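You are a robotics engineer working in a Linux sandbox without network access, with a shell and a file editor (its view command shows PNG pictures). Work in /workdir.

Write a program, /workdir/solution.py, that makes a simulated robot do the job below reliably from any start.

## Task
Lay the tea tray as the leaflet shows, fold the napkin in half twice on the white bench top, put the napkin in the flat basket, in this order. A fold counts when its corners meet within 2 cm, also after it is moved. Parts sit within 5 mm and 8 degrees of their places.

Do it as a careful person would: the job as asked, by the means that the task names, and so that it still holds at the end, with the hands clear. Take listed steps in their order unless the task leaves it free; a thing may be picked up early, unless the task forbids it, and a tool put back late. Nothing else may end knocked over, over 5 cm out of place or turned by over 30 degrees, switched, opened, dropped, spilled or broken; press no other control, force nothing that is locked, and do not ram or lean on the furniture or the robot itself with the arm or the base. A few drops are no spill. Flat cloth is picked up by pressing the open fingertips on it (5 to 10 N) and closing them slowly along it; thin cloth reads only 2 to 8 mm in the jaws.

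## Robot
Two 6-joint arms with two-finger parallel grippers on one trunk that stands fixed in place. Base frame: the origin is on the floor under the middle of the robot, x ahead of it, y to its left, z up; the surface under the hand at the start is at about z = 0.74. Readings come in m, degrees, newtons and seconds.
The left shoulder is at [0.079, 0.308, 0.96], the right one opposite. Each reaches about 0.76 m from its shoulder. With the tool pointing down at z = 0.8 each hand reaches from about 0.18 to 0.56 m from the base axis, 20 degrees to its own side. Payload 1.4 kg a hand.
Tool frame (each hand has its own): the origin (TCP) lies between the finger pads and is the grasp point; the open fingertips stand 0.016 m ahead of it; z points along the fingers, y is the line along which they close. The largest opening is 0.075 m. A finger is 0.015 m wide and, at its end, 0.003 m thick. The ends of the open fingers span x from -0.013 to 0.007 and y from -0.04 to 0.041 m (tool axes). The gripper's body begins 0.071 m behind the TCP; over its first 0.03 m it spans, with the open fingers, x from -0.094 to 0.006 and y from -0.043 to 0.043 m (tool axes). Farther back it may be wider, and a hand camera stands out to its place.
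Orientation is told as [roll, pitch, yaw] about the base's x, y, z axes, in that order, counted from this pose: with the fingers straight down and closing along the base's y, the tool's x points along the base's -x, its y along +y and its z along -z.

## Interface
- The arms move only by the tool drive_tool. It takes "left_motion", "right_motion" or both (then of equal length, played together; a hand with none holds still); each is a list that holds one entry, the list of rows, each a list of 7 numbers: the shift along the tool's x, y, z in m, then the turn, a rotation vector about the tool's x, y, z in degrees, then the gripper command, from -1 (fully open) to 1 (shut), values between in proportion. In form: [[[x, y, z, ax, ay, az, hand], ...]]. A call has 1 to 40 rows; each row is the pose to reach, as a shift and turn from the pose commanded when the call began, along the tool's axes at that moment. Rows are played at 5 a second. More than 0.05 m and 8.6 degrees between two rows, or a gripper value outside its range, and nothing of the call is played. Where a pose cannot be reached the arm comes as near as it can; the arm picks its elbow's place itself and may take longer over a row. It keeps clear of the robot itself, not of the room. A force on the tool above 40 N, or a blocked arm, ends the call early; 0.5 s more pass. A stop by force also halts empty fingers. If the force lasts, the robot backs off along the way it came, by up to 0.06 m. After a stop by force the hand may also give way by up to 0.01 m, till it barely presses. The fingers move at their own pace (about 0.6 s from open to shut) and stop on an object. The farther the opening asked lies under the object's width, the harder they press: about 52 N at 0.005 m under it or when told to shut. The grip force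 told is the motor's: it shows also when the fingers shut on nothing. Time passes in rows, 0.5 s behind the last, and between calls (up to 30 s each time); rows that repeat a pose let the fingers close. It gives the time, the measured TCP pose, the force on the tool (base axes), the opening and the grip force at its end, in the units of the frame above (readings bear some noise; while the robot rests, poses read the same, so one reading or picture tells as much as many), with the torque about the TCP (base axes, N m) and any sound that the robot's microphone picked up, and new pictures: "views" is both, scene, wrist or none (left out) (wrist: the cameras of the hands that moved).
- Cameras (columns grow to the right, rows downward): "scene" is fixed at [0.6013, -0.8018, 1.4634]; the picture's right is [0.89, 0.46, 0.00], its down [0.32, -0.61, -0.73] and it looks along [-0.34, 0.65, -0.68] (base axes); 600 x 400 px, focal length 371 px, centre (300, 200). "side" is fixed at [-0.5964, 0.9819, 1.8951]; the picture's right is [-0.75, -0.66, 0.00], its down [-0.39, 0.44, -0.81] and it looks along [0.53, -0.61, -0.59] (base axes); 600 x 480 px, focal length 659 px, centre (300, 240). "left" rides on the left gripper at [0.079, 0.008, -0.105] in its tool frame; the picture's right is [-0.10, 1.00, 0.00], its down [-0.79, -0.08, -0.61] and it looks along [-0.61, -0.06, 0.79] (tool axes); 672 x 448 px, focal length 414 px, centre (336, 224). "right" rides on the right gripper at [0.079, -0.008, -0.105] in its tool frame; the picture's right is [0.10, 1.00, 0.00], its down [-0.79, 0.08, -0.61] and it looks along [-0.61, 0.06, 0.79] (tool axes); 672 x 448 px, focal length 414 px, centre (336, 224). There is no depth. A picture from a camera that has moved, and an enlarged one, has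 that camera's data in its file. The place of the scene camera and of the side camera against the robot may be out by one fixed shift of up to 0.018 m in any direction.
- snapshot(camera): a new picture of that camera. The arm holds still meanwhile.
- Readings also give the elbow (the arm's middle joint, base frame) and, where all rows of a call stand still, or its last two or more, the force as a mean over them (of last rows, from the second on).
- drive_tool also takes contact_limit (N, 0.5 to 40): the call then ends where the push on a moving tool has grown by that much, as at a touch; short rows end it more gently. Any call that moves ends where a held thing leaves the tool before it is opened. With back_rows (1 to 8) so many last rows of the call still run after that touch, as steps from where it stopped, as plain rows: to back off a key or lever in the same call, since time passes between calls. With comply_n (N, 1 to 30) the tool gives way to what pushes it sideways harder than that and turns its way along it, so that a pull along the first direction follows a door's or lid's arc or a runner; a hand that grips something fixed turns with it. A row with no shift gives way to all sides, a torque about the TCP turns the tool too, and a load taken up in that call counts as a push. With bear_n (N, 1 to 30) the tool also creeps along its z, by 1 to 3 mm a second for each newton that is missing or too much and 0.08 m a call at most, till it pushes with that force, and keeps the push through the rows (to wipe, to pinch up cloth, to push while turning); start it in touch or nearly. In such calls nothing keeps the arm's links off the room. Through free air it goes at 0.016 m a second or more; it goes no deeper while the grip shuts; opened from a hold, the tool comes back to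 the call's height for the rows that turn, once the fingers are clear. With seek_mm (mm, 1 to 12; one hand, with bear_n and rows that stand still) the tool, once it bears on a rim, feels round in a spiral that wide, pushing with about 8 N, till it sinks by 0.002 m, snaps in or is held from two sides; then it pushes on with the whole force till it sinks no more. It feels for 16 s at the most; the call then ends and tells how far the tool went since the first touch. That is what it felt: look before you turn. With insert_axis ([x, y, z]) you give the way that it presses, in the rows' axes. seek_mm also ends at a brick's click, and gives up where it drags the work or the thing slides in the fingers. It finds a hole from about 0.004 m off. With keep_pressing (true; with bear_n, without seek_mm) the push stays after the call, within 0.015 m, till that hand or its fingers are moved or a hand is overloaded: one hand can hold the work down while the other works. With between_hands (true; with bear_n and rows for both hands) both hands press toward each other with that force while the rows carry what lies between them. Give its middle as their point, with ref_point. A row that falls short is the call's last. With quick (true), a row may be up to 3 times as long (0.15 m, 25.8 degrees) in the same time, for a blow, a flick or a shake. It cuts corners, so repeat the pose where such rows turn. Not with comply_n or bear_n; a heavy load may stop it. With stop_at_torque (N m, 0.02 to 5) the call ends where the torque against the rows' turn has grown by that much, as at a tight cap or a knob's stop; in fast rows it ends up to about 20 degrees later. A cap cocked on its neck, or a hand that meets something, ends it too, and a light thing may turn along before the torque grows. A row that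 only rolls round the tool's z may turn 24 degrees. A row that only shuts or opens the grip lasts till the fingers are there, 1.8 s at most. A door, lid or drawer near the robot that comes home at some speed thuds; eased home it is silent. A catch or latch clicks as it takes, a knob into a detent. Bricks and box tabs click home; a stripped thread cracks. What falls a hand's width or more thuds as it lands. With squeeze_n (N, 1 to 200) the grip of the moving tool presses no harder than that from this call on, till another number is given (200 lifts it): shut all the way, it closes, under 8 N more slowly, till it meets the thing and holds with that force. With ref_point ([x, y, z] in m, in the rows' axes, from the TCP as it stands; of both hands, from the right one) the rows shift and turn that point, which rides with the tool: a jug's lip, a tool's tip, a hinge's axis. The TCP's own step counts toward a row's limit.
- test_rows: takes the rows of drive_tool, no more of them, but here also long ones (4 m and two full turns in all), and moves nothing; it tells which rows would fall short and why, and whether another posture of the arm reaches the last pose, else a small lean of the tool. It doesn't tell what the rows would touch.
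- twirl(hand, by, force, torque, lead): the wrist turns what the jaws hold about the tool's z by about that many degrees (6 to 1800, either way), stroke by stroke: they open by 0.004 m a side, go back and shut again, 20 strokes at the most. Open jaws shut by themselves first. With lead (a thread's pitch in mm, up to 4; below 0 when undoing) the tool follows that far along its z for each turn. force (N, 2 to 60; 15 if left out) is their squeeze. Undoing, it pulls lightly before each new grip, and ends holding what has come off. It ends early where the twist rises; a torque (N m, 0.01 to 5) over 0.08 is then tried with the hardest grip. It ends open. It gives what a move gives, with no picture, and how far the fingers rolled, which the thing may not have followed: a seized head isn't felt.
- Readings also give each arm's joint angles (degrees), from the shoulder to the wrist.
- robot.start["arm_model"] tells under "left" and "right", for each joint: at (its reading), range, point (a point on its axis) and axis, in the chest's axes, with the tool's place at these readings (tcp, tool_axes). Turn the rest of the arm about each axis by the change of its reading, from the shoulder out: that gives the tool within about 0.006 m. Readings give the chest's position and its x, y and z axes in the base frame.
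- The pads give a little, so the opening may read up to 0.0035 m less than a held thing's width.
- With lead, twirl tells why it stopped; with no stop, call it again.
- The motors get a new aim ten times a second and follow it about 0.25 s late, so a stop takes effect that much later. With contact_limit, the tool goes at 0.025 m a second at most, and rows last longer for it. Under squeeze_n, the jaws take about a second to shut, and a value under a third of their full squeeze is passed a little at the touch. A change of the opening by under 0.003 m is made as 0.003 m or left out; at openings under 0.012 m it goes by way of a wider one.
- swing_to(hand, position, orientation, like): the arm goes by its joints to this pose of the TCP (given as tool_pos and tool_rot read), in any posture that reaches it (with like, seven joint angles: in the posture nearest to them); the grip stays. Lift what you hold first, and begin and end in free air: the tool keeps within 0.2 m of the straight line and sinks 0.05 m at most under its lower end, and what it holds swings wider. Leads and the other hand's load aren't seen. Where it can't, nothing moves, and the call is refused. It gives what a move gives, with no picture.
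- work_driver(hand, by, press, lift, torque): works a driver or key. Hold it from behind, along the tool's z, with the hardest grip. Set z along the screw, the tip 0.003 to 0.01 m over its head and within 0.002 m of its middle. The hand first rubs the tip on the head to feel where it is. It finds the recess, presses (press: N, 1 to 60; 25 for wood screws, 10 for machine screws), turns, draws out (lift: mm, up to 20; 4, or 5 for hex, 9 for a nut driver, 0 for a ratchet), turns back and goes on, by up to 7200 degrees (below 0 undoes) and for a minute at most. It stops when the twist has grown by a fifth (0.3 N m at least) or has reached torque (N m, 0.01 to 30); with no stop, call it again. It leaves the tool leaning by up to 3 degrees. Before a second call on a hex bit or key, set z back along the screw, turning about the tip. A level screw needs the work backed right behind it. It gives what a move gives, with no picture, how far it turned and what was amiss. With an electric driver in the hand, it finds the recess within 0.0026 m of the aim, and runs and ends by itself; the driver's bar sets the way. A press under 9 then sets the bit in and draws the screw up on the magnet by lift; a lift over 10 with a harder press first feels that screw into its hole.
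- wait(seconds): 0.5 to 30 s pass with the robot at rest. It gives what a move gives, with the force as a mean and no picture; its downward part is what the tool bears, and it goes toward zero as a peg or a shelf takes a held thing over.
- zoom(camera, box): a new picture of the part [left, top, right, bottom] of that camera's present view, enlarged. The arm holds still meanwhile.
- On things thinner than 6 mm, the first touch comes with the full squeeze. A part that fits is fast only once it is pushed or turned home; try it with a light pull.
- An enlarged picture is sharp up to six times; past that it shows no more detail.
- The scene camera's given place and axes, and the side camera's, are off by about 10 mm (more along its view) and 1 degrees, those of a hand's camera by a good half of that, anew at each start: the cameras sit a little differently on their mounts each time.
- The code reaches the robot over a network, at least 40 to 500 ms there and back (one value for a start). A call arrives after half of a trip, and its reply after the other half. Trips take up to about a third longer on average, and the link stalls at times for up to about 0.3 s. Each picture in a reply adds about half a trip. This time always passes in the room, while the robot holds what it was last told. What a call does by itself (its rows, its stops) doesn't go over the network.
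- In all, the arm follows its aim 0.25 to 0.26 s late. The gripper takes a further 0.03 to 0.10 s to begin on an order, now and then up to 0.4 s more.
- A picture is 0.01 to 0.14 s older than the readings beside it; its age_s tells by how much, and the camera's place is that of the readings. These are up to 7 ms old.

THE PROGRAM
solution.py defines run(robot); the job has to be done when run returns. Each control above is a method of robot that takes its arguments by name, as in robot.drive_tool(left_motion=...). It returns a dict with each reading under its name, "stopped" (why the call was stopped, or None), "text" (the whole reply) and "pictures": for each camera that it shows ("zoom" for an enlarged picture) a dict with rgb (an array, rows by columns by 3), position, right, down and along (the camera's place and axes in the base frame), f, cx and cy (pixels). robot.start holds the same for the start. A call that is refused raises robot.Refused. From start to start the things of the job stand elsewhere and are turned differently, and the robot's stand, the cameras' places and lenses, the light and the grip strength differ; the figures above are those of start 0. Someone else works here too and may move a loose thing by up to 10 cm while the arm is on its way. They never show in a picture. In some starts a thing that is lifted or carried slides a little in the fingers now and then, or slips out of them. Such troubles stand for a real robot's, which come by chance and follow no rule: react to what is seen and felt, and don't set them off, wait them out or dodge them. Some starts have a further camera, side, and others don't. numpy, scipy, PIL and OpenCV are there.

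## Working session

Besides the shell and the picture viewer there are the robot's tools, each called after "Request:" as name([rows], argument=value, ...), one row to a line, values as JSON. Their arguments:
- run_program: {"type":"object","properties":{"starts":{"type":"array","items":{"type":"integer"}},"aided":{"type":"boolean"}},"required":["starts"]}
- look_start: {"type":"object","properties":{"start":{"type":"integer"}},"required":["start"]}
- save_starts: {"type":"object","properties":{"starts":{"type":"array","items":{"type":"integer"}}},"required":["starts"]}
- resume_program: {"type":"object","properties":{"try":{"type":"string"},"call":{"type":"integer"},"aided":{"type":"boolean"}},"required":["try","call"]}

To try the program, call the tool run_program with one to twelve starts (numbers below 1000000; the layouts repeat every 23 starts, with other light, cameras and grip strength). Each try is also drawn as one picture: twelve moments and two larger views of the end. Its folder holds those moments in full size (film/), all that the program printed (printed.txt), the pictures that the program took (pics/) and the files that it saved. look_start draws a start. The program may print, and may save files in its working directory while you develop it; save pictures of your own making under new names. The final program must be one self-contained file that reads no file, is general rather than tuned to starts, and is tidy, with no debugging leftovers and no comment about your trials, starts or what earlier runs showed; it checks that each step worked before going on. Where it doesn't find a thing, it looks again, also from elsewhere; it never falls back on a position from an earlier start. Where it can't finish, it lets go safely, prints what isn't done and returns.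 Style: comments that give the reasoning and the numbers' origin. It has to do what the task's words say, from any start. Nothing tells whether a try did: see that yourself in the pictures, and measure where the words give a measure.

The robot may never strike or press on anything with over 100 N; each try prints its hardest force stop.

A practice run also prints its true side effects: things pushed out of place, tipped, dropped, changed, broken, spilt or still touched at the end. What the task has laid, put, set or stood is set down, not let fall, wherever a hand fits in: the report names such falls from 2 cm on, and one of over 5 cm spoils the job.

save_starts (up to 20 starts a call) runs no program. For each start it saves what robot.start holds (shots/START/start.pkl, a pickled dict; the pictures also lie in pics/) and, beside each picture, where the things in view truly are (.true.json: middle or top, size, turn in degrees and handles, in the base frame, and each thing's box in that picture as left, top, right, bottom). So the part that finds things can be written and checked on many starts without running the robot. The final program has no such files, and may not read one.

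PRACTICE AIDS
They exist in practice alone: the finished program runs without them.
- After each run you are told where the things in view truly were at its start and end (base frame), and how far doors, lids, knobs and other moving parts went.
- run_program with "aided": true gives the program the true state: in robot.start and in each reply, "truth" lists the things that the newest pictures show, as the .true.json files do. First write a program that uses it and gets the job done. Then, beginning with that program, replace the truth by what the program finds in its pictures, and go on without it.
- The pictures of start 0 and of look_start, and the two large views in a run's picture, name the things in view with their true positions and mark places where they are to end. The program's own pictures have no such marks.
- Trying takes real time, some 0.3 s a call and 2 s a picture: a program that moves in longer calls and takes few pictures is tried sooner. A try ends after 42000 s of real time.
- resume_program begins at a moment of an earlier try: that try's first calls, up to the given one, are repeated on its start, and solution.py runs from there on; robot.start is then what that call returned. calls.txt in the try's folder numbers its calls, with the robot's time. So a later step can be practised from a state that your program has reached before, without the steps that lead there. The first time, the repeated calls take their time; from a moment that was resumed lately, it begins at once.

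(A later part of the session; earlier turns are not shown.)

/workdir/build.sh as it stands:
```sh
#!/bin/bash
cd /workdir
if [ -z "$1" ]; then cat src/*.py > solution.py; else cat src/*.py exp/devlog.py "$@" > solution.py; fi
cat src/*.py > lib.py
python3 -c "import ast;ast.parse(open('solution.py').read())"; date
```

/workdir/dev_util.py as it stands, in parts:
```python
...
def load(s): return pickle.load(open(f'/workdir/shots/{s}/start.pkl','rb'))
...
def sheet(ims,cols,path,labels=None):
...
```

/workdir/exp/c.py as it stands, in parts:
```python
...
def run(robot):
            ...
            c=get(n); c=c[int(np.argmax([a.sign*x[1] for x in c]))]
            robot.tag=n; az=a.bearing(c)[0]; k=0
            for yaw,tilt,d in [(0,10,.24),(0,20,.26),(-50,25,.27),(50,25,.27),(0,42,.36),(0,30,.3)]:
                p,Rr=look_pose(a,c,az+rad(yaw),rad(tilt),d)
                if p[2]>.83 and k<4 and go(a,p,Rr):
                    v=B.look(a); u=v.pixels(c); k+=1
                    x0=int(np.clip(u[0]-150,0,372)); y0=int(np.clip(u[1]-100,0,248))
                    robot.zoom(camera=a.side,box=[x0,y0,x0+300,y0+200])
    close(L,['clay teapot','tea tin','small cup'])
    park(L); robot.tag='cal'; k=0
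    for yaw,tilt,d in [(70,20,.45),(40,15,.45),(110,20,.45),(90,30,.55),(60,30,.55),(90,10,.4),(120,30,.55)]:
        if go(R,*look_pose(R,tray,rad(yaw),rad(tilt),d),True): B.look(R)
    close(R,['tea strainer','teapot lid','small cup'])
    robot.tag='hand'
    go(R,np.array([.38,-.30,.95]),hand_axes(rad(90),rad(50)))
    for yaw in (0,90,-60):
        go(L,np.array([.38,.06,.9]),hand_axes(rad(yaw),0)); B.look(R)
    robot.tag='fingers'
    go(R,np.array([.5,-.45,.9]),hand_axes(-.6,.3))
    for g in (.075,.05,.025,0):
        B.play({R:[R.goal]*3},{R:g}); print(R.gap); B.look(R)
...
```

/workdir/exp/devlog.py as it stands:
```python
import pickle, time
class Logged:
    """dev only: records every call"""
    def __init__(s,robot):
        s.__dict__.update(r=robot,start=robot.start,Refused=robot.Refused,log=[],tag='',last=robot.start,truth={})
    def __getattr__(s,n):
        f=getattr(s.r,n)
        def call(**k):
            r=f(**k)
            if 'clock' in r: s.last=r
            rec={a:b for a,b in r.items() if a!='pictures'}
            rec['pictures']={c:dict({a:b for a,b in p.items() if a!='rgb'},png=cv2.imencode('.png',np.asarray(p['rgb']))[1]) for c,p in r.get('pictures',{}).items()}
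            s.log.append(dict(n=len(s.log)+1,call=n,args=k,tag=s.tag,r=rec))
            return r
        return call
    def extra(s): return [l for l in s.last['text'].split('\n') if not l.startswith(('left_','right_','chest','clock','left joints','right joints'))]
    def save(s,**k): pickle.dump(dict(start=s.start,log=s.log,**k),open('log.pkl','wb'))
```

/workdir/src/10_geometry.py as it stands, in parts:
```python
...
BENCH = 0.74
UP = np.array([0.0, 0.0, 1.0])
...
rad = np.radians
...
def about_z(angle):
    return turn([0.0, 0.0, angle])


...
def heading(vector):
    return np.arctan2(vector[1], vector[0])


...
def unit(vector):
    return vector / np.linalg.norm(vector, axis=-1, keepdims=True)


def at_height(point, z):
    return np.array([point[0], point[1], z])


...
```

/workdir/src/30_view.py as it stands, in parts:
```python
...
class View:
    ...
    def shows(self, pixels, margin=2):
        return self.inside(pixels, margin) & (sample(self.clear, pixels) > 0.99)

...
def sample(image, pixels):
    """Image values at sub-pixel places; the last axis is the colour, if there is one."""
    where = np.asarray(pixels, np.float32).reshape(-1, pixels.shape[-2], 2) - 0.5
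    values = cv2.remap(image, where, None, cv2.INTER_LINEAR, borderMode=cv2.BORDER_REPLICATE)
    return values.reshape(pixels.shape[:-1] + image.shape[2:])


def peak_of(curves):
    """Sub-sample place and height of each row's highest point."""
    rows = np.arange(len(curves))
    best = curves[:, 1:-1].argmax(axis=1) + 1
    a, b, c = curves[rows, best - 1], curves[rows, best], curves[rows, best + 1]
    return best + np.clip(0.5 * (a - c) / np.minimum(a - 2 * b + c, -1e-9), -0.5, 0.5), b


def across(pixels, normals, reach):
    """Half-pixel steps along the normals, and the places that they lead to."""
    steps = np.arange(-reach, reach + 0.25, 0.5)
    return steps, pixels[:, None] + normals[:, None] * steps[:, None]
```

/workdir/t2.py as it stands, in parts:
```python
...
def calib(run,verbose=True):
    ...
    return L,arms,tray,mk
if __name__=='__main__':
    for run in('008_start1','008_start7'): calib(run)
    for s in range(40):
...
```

```bash
cd /workdir
cat > src/40_shapes.py <<'E'
# ---------------------------------------------------------------- the parts' shapes

class Lathe:
    """A solid of revolution: (radius, height) corners from the bottom up, about an axis in the part's frame."""

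    def __init__(self, corners, origin=(0, 0, 0), axis=UP):
        corners = np.array(corners, float)
        self.corners = np.vstack([[0, corners[0, 1]], corners, [0, corners[-1, 1]]])
        self.normals = unit(np.diff(self.corners, axis=0))[:, ::-1] * [1, -1]
        self.origin, axis = np.array(origin, float), unit(np.array(axis, float))
        sideways = unit(np.cross([0.6, 0.8, 0.0], axis))
        self.axes = np.array([sideways, np.cross(axis, sideways), axis]).T

    def at(self, radius, height, angles):
        ring = np.stack(np.broadcast_arrays(radius * np.cos(angles), radius * np.sin(angles), height), axis=-1)
        return ring @ self.axes.T

    def contour(self, eye, spacing):
        """Points where the surface turns away from the eye, with the edge's direction and the outward normal."""
        eye = self.axes.T @ (eye - self.origin)
        distance, toward = np.hypot(eye[0], eye[1]) + 1e-9, heading(eye)
        found = []
        for i, (out, up) in enumerate(self.normals):
            (r0, z0), (r1, z1) = self.corners[i:i + 2]
            cosine = (out * r0 - up * (eye[2] - z0)) / (out * distance + 1e-12)
            if abs(cosine) < 1:
                count = max(1, int(round(np.hypot(r1 - r0, z1 - z0) / spacing)))
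                t = np.tile((np.arange(count) + 0.5) / count, 2)
                angles = toward + np.repeat([1, -1], count) * np.arccos(cosine)
                found.append((self.at(r0 + t * (r1 - r0), z0 + t * (z1 - z0), angles),
                              self.at(r1 - r0, z1 - z0, angles), self.at(out, up, angles)))
            if i:
                angles = np.linspace(0, 2 * np.pi, max(8, int(2 * np.pi * r0 / spacing)), endpoint=False)
                pair = self.normals[i - 1:i + 1]
                facing = pair[:, :1] * (distance * np.cos(angles - toward) - r0) + pair[:, 1:] * (eye[2] - z0)
                angles = angles[facing[0] * facing[1] < 0]
                found.append((self.at(r0, z0, angles), self.at(1, 0, angles + np.pi / 2),
                              self.at(*pair.sum(axis=0), angles)))
        points, ways, normals = map(np.vstack, zip(*found))
        return points + self.origin, unit(ways), normals

    def hoops(self, count=40):
        angles = np.linspace(0, 2 * np.pi, count, endpoint=False)
        return self.origin + self.at(self.corners[1:-1, :1], self.corners[1:-1, 1:], angles)


class Shape:
    """A part: its solids, and circles that show as edges inside its outline (radius, height, near half only)."""

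    def __init__(self, solids, circles=()):
        self.solids, self.circles = solids, circles
        self.radius, self.height = solids[0].corners.max(axis=0)

    def paint(self, mask, pixels_of, value=1):
        for solid in self.solids:
            hoops = np.round(16 * (pixels_of(solid.hoops()) - 0.5)).clip(-1e6, 1e6).astype(np.int32)
            for lower, upper in zip(hoops, hoops[1:]):
                cv2.fillConvexPoly(mask, cv2.convexHull(np.vstack([lower, upper])), value, shift=4)

    def edges(self, view, place, axes, spacing=0.003):
        """Visible edge points in the part's frame, their pixels, outward picture normals, and which are outline."""
        def pixels_of(points):
            return view.pixels(place + points @ axes.T)
        eye = axes.T @ (view.place - place)
        found = [solid.contour(eye, spacing) for solid in self.solids]
        outer = sum(len(points) for points, _, _ in found)
        for radius, height, near_half in self.circles:
            angles = np.linspace(-1, 1, int(2 * np.pi * radius / spacing), endpoint=False) * np.pi
            angles = heading(eye) + (angles[abs(angles) < 1.15] if near_half else angles)
            out = np.c_[np.cos(angles), np.sin(angles), 0 * angles]
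            found.append((out * radius + height * UP, np.cross(UP, out), out))
        points, ways, outward = map(np.vstack, zip(*found))
        pixels = pixels_of(points)
        normals = unit(pixels_of(points + 1e-4 * ways) - pixels + 1e-12)[:, ::-1] * [1, -1]
        normals *= np.sign(((pixels_of(points + 1e-4 * outward) - pixels) * normals).sum(axis=1))[:, None]
        # An outline point counts only where no other bit of the part covers it.
        low = pixels.min(axis=0) - 4
        zoom = 300 / (pixels.max(axis=0) + 4 - low).max()
        mask = np.zeros((300, 300), np.uint8)
        self.paint(mask, lambda p: (pixels_of(p) - low) * zoom)
        beyond = ((pixels - low) * zoom + 2.5 * normals).astype(int).clip(0, 299)
        outline = np.arange(len(points)) < outer
        keep = ~outline | (mask[beyond[:, 1], beyond[:, 0]] == 0)
        return points[keep], pixels[keep], normals[keep], outline[keep]


def rod(start, end, start_radius, end_radius):
    way = np.subtract(end, start)
    return Lathe([(start_radius, 0), (end_radius, np.linalg.norm(way))], start, way)


E
./build.sh; cat > shp.py <<'E'
from t2 import *
import sys
P0={'small cup':dict(p=[(19,0),(19.5,8),(25.5,18),(27.8,55),(26.8,56)],c=[(24.5,56,0)]),
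'tea tin':dict(p=[(21.5,0),(21.5,53),(22.5,53),(22.5,67.5),(21,69)],c=[(22.5,53,1)]),
'tea strainer':dict(p=[(22.5,0),(22.5,35),(29,35),(29,37)],c=[(21,37,0),(29,35,1)]),
'teapot lid':dict(p=[(19,0),(19,6),(29,6),(29,9),(18,13),(5.5,15),(7.5,24),(5,27)],c=[]),
'clay teapot':dict(p=[(32,0),(32,6),(41,15),(45,28),(44,42),(37,53),(29,60),(29,66)],c=[(25.5,66,0)],rods=[(40,0,38,89,0,47,8,12),(0,40,28,0,60,40,8,7),(0,60,40,0,70,62,7,5)])}
def flat_(P): return np.concatenate([np.ravel(P['p']),np.ravel([c[:2] for c in P['c']]),np.ravel(P.get('rods',[]))]).astype(float)
def unflat(P,x):
    n=2*len(P['p']); m=2*len(P['c'])
    return dict(p=x[:n].reshape(-1,2),c=[(*v,c[2]) for v,c in zip(x[n:n+m].reshape(-1,2),P['c'])],rods=x[n+m:].reshape(-1,8))
def mkshape(P):
    return Shape([Lathe(np.array(P['p'])/1e3)]+[rod(r[:3],r[3:6],r[6],r[7]) for r in np.array(P.get('rods',[]))/1e3],[(c[0]/1e3,c[1]/1e3,c[2]) for c in P['c']])
def measure(v,px,n,reach):
    st,w=across(px,n,reach); t=n[:,None,::-1]*[1,-1]
    val=sum(sample(v.colour,w+k*t) for k in(-1.5,0,1.5))/3
    g=np.linalg.norm(val[:,3:]-val[:,:-3],axis=2); s=st[:-3]+.75
    i,b=peak_of(g*np.exp(-.5*(s/(.8*reach))**2))
    return px+n*(s[0]+.5*i)[:,None],(b>.03)&v.shows(w).all(1)
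def getviews():
    out={n:[] for n in P0}
    for run in('008_start1','008_start7'):
        L,arms,tray,mk=calib(run,False)
        for e in L['log']:
            if e['call']=='zoom' and e['tag'] in P0:
                v=mk(e); v.clear; c=[t for t in L['start']['truth'] if t['name']==e['tag']]; t=max(c,key=lambda t:t['centre'][1]*v.arm.sign)
                yaw=rad(t['yaw']); p=at_height(t['centre'],BENCH)
                if e['tag']=='clay teapot': p=p-about_z(yaw)@[.022,.0145,0]
                out[e['tag']].append([v,p,yaw,run])
    return out
if __name__=='__main__':
    pickle.dump(getviews(),open('shapeviews.pkl','wb'))
    VV=pickle.load(open('shapeviews.pkl','rb')); ims=[]
    for n,V in VV.items():
        S=mkshape(P0[n])
        for v,p,yaw,run in V[::len(V)//4][:4]:
            a=v.rgb.copy(); _,px,nr,o=S.edges(v,p,about_z(yaw),.0015)
            for q in px: cv2.circle(a,tuple(np.round(q-.5).astype(int)),1,(255,255,0),-1)
            c=np.clip(v.pixels(p+.03*UP).astype(int)-[200,140],0,[272,168]); ims.append(a[c[1]:c[1]+280,c[0]:c[0]+400][::-1,::-1])
    sheet(ims,4,'v/a.png')
E
python3 shp.py
```

```text
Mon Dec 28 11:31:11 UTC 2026
```

View /workdir/v/a.png

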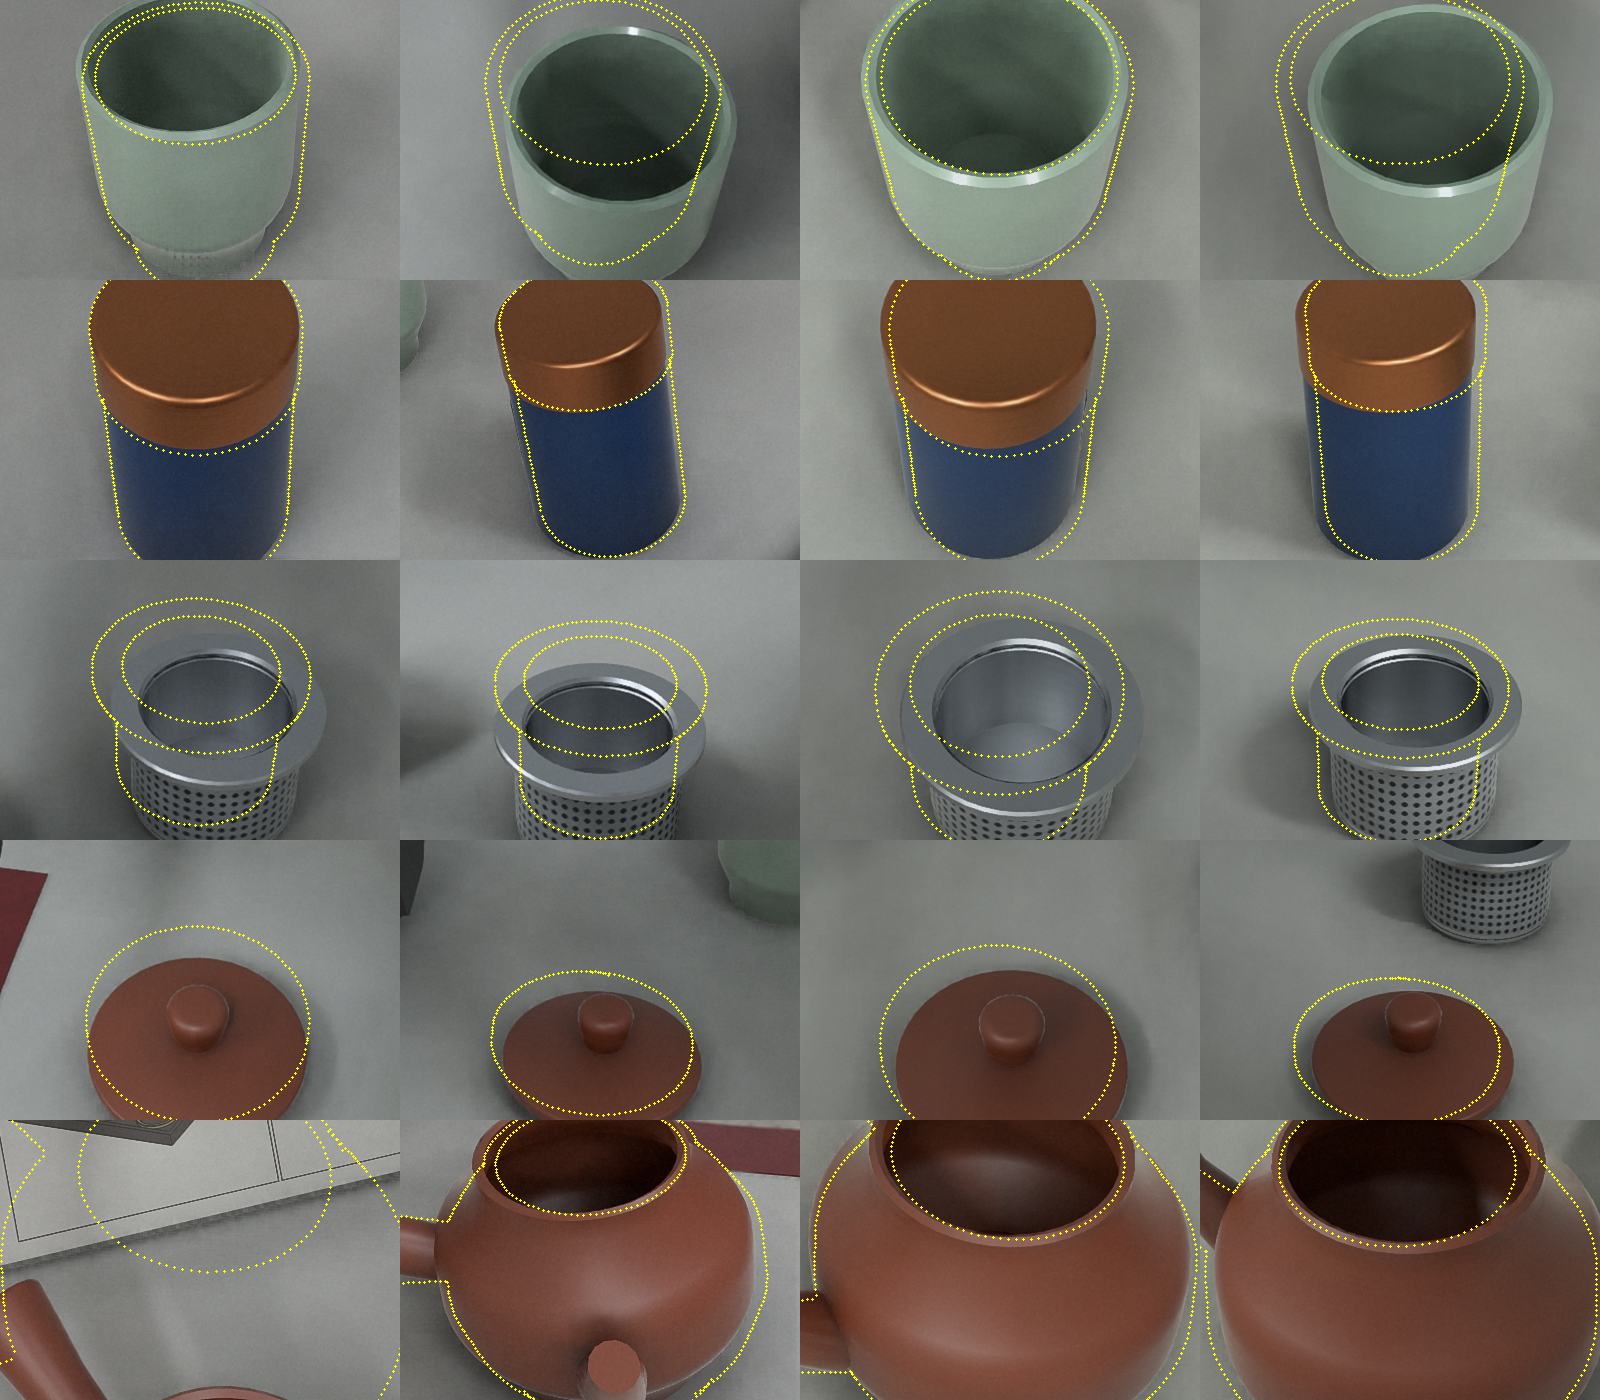

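```bash
cd /workdir && ls && wc -l src/* exp/* && cat build.sh
```

```text
build.sh
cal1.py
cal2.py
cal3.py
cal4.py
dev_util.py
exp
fing.pkl
fing.py
fr.py
lib.py
pics
runs
shapeviews.pkl
shots
shp.py
solution.py
src
start0
t1.py
t2.py
v
   66 src/10_geometry.py
  118 src/20_arm.py
   88 src/25_body.py
   98 src/30_view.py
  192 src/35_calibrate.py
   91 src/40_shapes.py
   24 exp/a.py
   24 exp/b.py
   55 exp/base.py
   47 exp/c.py
   17 exp/devlog.py
   25 exp/kin.py
  845 total
#!/bin/bash
cd /workdir
if [ -z "$1" ]; then cat src/*.py > solution.py; else cat src/*.py exp/devlog.py "$@" > solution.py; fi
cat src/*.py > lib.py
python3 -c "import ast;ast.parse(open('solution.py').read())"; date
```

```bash
cd /workdir && cat src/10_geometry.py src/20_arm.py src/25_body.py
```

```text
from functools import cached_property

import cv2
import numpy as np
from scipy.optimize import least_squares
from scipy.spatial.transform import Rotation

BENCH = 0.74
UP = np.array([0.0, 0.0, 1.0])
FINGERS_DOWN = np.diag([-1.0, 1.0, -1.0])
rad = np.radians


class Trouble(Exception):
    """A step did not work; the caller may look again and retry."""


def turn(vector):
    """Rotation matrix of a rotation vector."""
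    return cv2.Rodrigues(np.asarray(vector, float))[0]


def turn_of(matrix):
    """Rotation vector of a rotation matrix."""
    return Rotation.from_matrix(matrix).as_rotvec()


def about_z(angle):
    return turn([0.0, 0.0, angle])


def hand_axes(yaw, tilt):
    """Tool axes with level jaws, the fingers leaning by tilt toward the compass direction yaw."""
    return about_z(yaw) @ turn([0.0, -tilt, 0.0]) @ FINGERS_DOWN


def wrapped(angle):
    return (angle + np.pi) % (2 * np.pi) - np.pi


def heading(vector):
    return np.arctan2(vector[1], vector[0])


def flat(angle):
    return np.array([np.cos(angle), np.sin(angle), 0.0])


def unit(vector):
    return vector / np.linalg.norm(vector, axis=-1, keepdims=True)


def at_height(point, z):
    return np.array([point[0], point[1], z])


def apart(a, b):
    """Distance of two points as seen from above."""
    return float(np.hypot(a[0] - b[0], a[1] - b[1]))


def squared_up(matrix):
    u, _, v = np.linalg.svd(matrix)
    return u @ v


# ---------------------------------------------------------------- the arms

JOINTS = [0, 1, 3, 4, 5, 6]  # the third of the seven readings is not a joint
FULL_GAP = 0.075
# Nominal place and rotation vector of each hand camera in its tool frame.
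MOUNTS = {'left': ([0.0792, 0.0079, -0.1054], [-0.4969, -0.5473, 1.6017]),
          'right': ([0.0794, -0.0078, -0.1045], [-0.5336, -0.4839, 1.4153])}
# How far each joint trails its command when it slides (friction over stiffness).
FRICTION = rad([0.24, 0.65, 0.55, 0.42, 0.40, 0.40])
# The elbow is straight at 14 degrees; near that the arm can no longer correct its reach.
LEAST_ELBOW = rad(19)


class Arm:
    """Kinematics, calibration and state of one arm.

    Joint angles are always the motors' readings. Poses are true ones: the
    wrist sits some degrees off its readings and the whole arm a few
    centimetres off its place, which `offset` and `shift` make good.
    """

    def __init__(self, start, side):
        model, chest = start['arm_model'][side], np.array(start['chest position'])
        self.side, self.sign = side, 1 if side == 'left' else -1
        self.model_at = rad(model['at'])[JOINTS]
        self.low, self.high = rad(model['range'])[JOINTS].T + rad([[2.5], [-2.5]])
        self.low[2] = LEAST_ELBOW
        self.points = np.array(model['point'])[JOINTS] + chest
        self.axes = unit(np.array(model['axis'])[JOINTS])
        self.tcp = np.array(model['tcp']) + chest
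        self.tool_axes = squared_up(np.array(model['tool_axes']).T)
        self.offset, self.shift = np.zeros(6), np.zeros(3)
        self.mount, self.mount_axes = np.array(MOUNTS[side][0]), turn(MOUNTS[side][1])
        self.q = self.model_at.copy()
        self.read(start)
        self.jaws = self.gap            # the opening last asked for
        self.goal = self.q.copy()       # where the joints were last meant to go
        self.drag = np.zeros(6)         # the command's lead over that, against friction
        self.sag = np.zeros(6)          # and against load, learnt from the readings
        self.aim = self.chain(self.q)[:2]
        self.load = None

    def chain(self, q):
        """Tool place and axes, and each joint's point and axis, of the ideal arm."""
        axes, place = np.eye(3), np.zeros(3)
        points, directions = np.empty((6, 3)), np.empty((6, 3))
        for i in range(6):
            point = self.points[i]
            points[i], directions[i] = axes @ point + place, axes @ self.axes[i]
            step = turn(self.axes[i] * (q[i] - self.model_at[i]))
            place, axes = place + axes @ (point - step @ point), axes @ step
        return axes @ self.tcp + place, axes @ self.tool_axes, points, directions

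    def unchain(self, place, axes, seed, low, high):
        """Joint angles of the ideal arm for a pose, and how far they miss it."""
        q, miss = np.clip(seed, low, high), np.inf
        for _ in range(40):
            p, r, points, directions = self.chain(q)
            error = np.r_[place - p, 0.2 * turn_of(axes @ r.T)]
            before, miss = miss, np.linalg.norm(error)
            if miss < 3e-5 or abs(before - miss) < 2e-3 * miss:
                break
            jacobian = np.vstack([np.cross(directions, p - points).T, 0.2 * directions.T])
            step = np.linalg.solve(jacobian.T @ jacobian + 1e-5 * np.eye(6), jacobian.T @ error)
            q = np.clip(q + step * min(1.0, 0.5 / (abs(step).max() + 1e-9)), low, high)
        return q, miss

    def joints_read_at(self, place, axes):
        """Joint readings behind a pose reading, which is finer than they are."""
        return self.unchain(place, axes, self.q, self.low - 0.08, self.high + 0.08)[0]

    def read(self, reply):
        self.q = rad(reply[self.side + '_joint angles'])[JOINTS]
        axes = Rotation.from_euler('xyz', reply[self.side + '_tool_rot'], degrees=True).as_matrix()
        self.q = self.joints_read_at(np.array(reply[self.side + '_tool_pos']), axes @ FINGERS_DOWN)
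        self.gap = reply[self.side + '_finger_gap']
        self.force = np.array(reply[self.side + '_force'])

    def pose(self, q=None):
        place, axes = self.chain((self.q if q is None else q) + self.offset)[:2]
        return place + self.shift, axes

    def bearing(self, place):
        """Compass direction and distance of a place from the shoulder's upright axis."""
        way = place - self.shift - self.points[0]
        return heading(way), np.hypot(way[0], way[1])

    def solve(self, place, axes, seed=None):
        """Joint readings that put the tool truly at this pose, or None."""
        if seed is None:
            azimuth = self.bearing(place)[0]
            twist = wrapped(heading(axes[:, 1]) - np.pi / 2 - azimuth)
            seed = np.array([-self.sign * azimuth, 0.6, 1.4, 0.9, np.pi / 2, self.sign * twist])
        q, miss = self.unchain(place - self.shift, axes, seed + self.offset,
                               self.low + self.offset, self.high + self.offset)
        return q - self.offset if miss < 3e-4 else None

    def rows(self, track, gaps):
        """drive_tool rows for a track of joint angles, led ahead by friction and sag."""
        place, axes = self.aim
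        rows = []
        for q, gap in zip(track, gaps):
            self.drag = np.clip(self.drag + 6 * (q - self.goal), -FRICTION, FRICTION)
            self.goal = q
            self.aim = self.chain(np.clip(q + self.drag + self.sag, self.low - 0.035, self.high + 0.035))[:2]
            rows.append([*(axes.T @ (self.aim[0] - place)), *np.degrees(turn_of(axes.T @ self.aim[1])),
                         np.clip(1 - 2 * gap / FULL_GAP, -1, 1)])
        self.jaws = gaps[-1]
        return [[[float(value) for value in row] for row in rows]]

    def learn_miss(self):
        """Lead the next command by what the last one missed; a joint that must turn back crosses its friction."""
        miss = self.goal - self.q
        back = (miss * self.drag < 0) & (abs(miss) > rad(0.12))
        self.drag[back] = 0.5 * FRICTION[back] * np.sign(miss[back])
        self.sag = np.clip(self.sag + 0.9 * miss, -rad(4), rad(4))


class Body:
    """Moves the arms and takes their pictures."""

    def __init__(self, robot):
        self.robot = robot
        self.left, self.right = self.arms = Arm(robot.start, 'left'), Arm(robot.start, 'right')

    def other(self, arm):
        return self.right if arm is self.left else self.left

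    def take(self, reply):
        for arm in self.arms:
            arm.read(reply)
        return reply

    def play(self, tracks, gaps=None, **options):
        """Play joint tracks ({arm: rows}) of equal length; gaps gives each arm's opening, row by row."""
        count = len(next(iter(tracks.values())))
        gaps = {arm: np.broadcast_to((gaps or {}).get(arm, arm.jaws), count) for arm in tracks}
        for first in range(0, count, 40):
            part = slice(first, first + 40)
            motions = {arm.side + '_motion': arm.rows(tracks[arm][part], gaps[arm][part]) for arm in tracks}
            reply = self.take(self.robot.drive_tool(**motions, **options))
            if reply['stopped'] or 'out of reach' in reply['text']:
                for arm in tracks:
                    self.lose_aim(arm)
                return False
        return True

    @staticmethod
    def lose_aim(arm):
        """After a stop the robot's command lies about where the arm is."""
        arm.goal, arm.drag, arm.sag = arm.q.copy(), np.zeros(6), np.zeros(6)
        arm.aim = arm.chain(arm.q)[:2]

    def renew_aim(self, arm):
        """In free air, command the present pose outright, so that the command is known again."""
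        place, axes = arm.chain(arm.q)[:2]
        angles = Rotation.from_matrix(axes @ FINGERS_DOWN).as_euler('xyz', degrees=True)
        self.lose_aim(arm)
        try:
            self.take(self.robot.swing_to(hand=arm.side, position=place.tolist(), orientation=angles.tolist(),
                                          like=np.insert(np.degrees(arm.q), 2, 0.0).tolist()))
        except self.robot.Refused:
            pass

    def settle(self, arms, within=0.001, tries=4):
        """Nudge the command till the readings are at the goal."""
        for _ in range(tries):
            off = [arm for arm in arms if np.linalg.norm(arm.pose()[0] - arm.pose(arm.goal)[0]) > within]
            if not off:
                break
            for arm in off:
                arm.learn_miss()
            self.play({arm: [arm.goal] for arm in off})

    def look(self, arm):
        picture = self.robot.snapshot(camera=arm.side)['pictures'][arm.side]
        return View(picture, arm)


def paced(arm, corners, step, sweep=rad(6.5)):
    """Rows through joint postures, at most `step` metres and `sweep` apart, easing in and out."""
    fine = np.vstack([corners[:1]] + [np.linspace(a, b, 2 + int(abs(b - a).max() / 0.1))[1:]
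                                      for a, b in zip(corners, corners[1:])])
    poses = [arm.pose(q) for q in fine]
    lengths = [max(np.linalg.norm(b[0] - a[0]) / step, np.linalg.norm(turn_of(b[1] @ a[1].T)) / sweep, 1e-6)
               for a, b in zip(poses, poses[1:])]
    along = np.r_[0, np.cumsum(lengths)]
    count = int(np.ceil(along[-1] + 1))
    speeds = np.minimum(1, 0.5 * np.minimum(np.arange(1, count + 1), np.arange(count, 0, -1)))
    marks = np.cumsum(speeds) / speeds.sum() * along[-1]
    return np.array([np.interp(marks, along, column) for column in fine.T]).T


def straight(arm, start, place, axes, spacing=0.015):
    """Postures along a straight line from posture `start` to a pose, or None."""
    p, r = arm.pose(start)
    swing = turn_of(axes @ r.T)
    count = int(max(np.linalg.norm(place - p) / spacing, np.linalg.norm(swing) / 0.12)) + 1
    track = [start]
    for t in np.arange(1, count + 1) / count:
        track.append(arm.solve(p + t * (place - p), turn(t * swing) @ r, track[-1]))
        if track[-1] is None:
            return None
    return track
```

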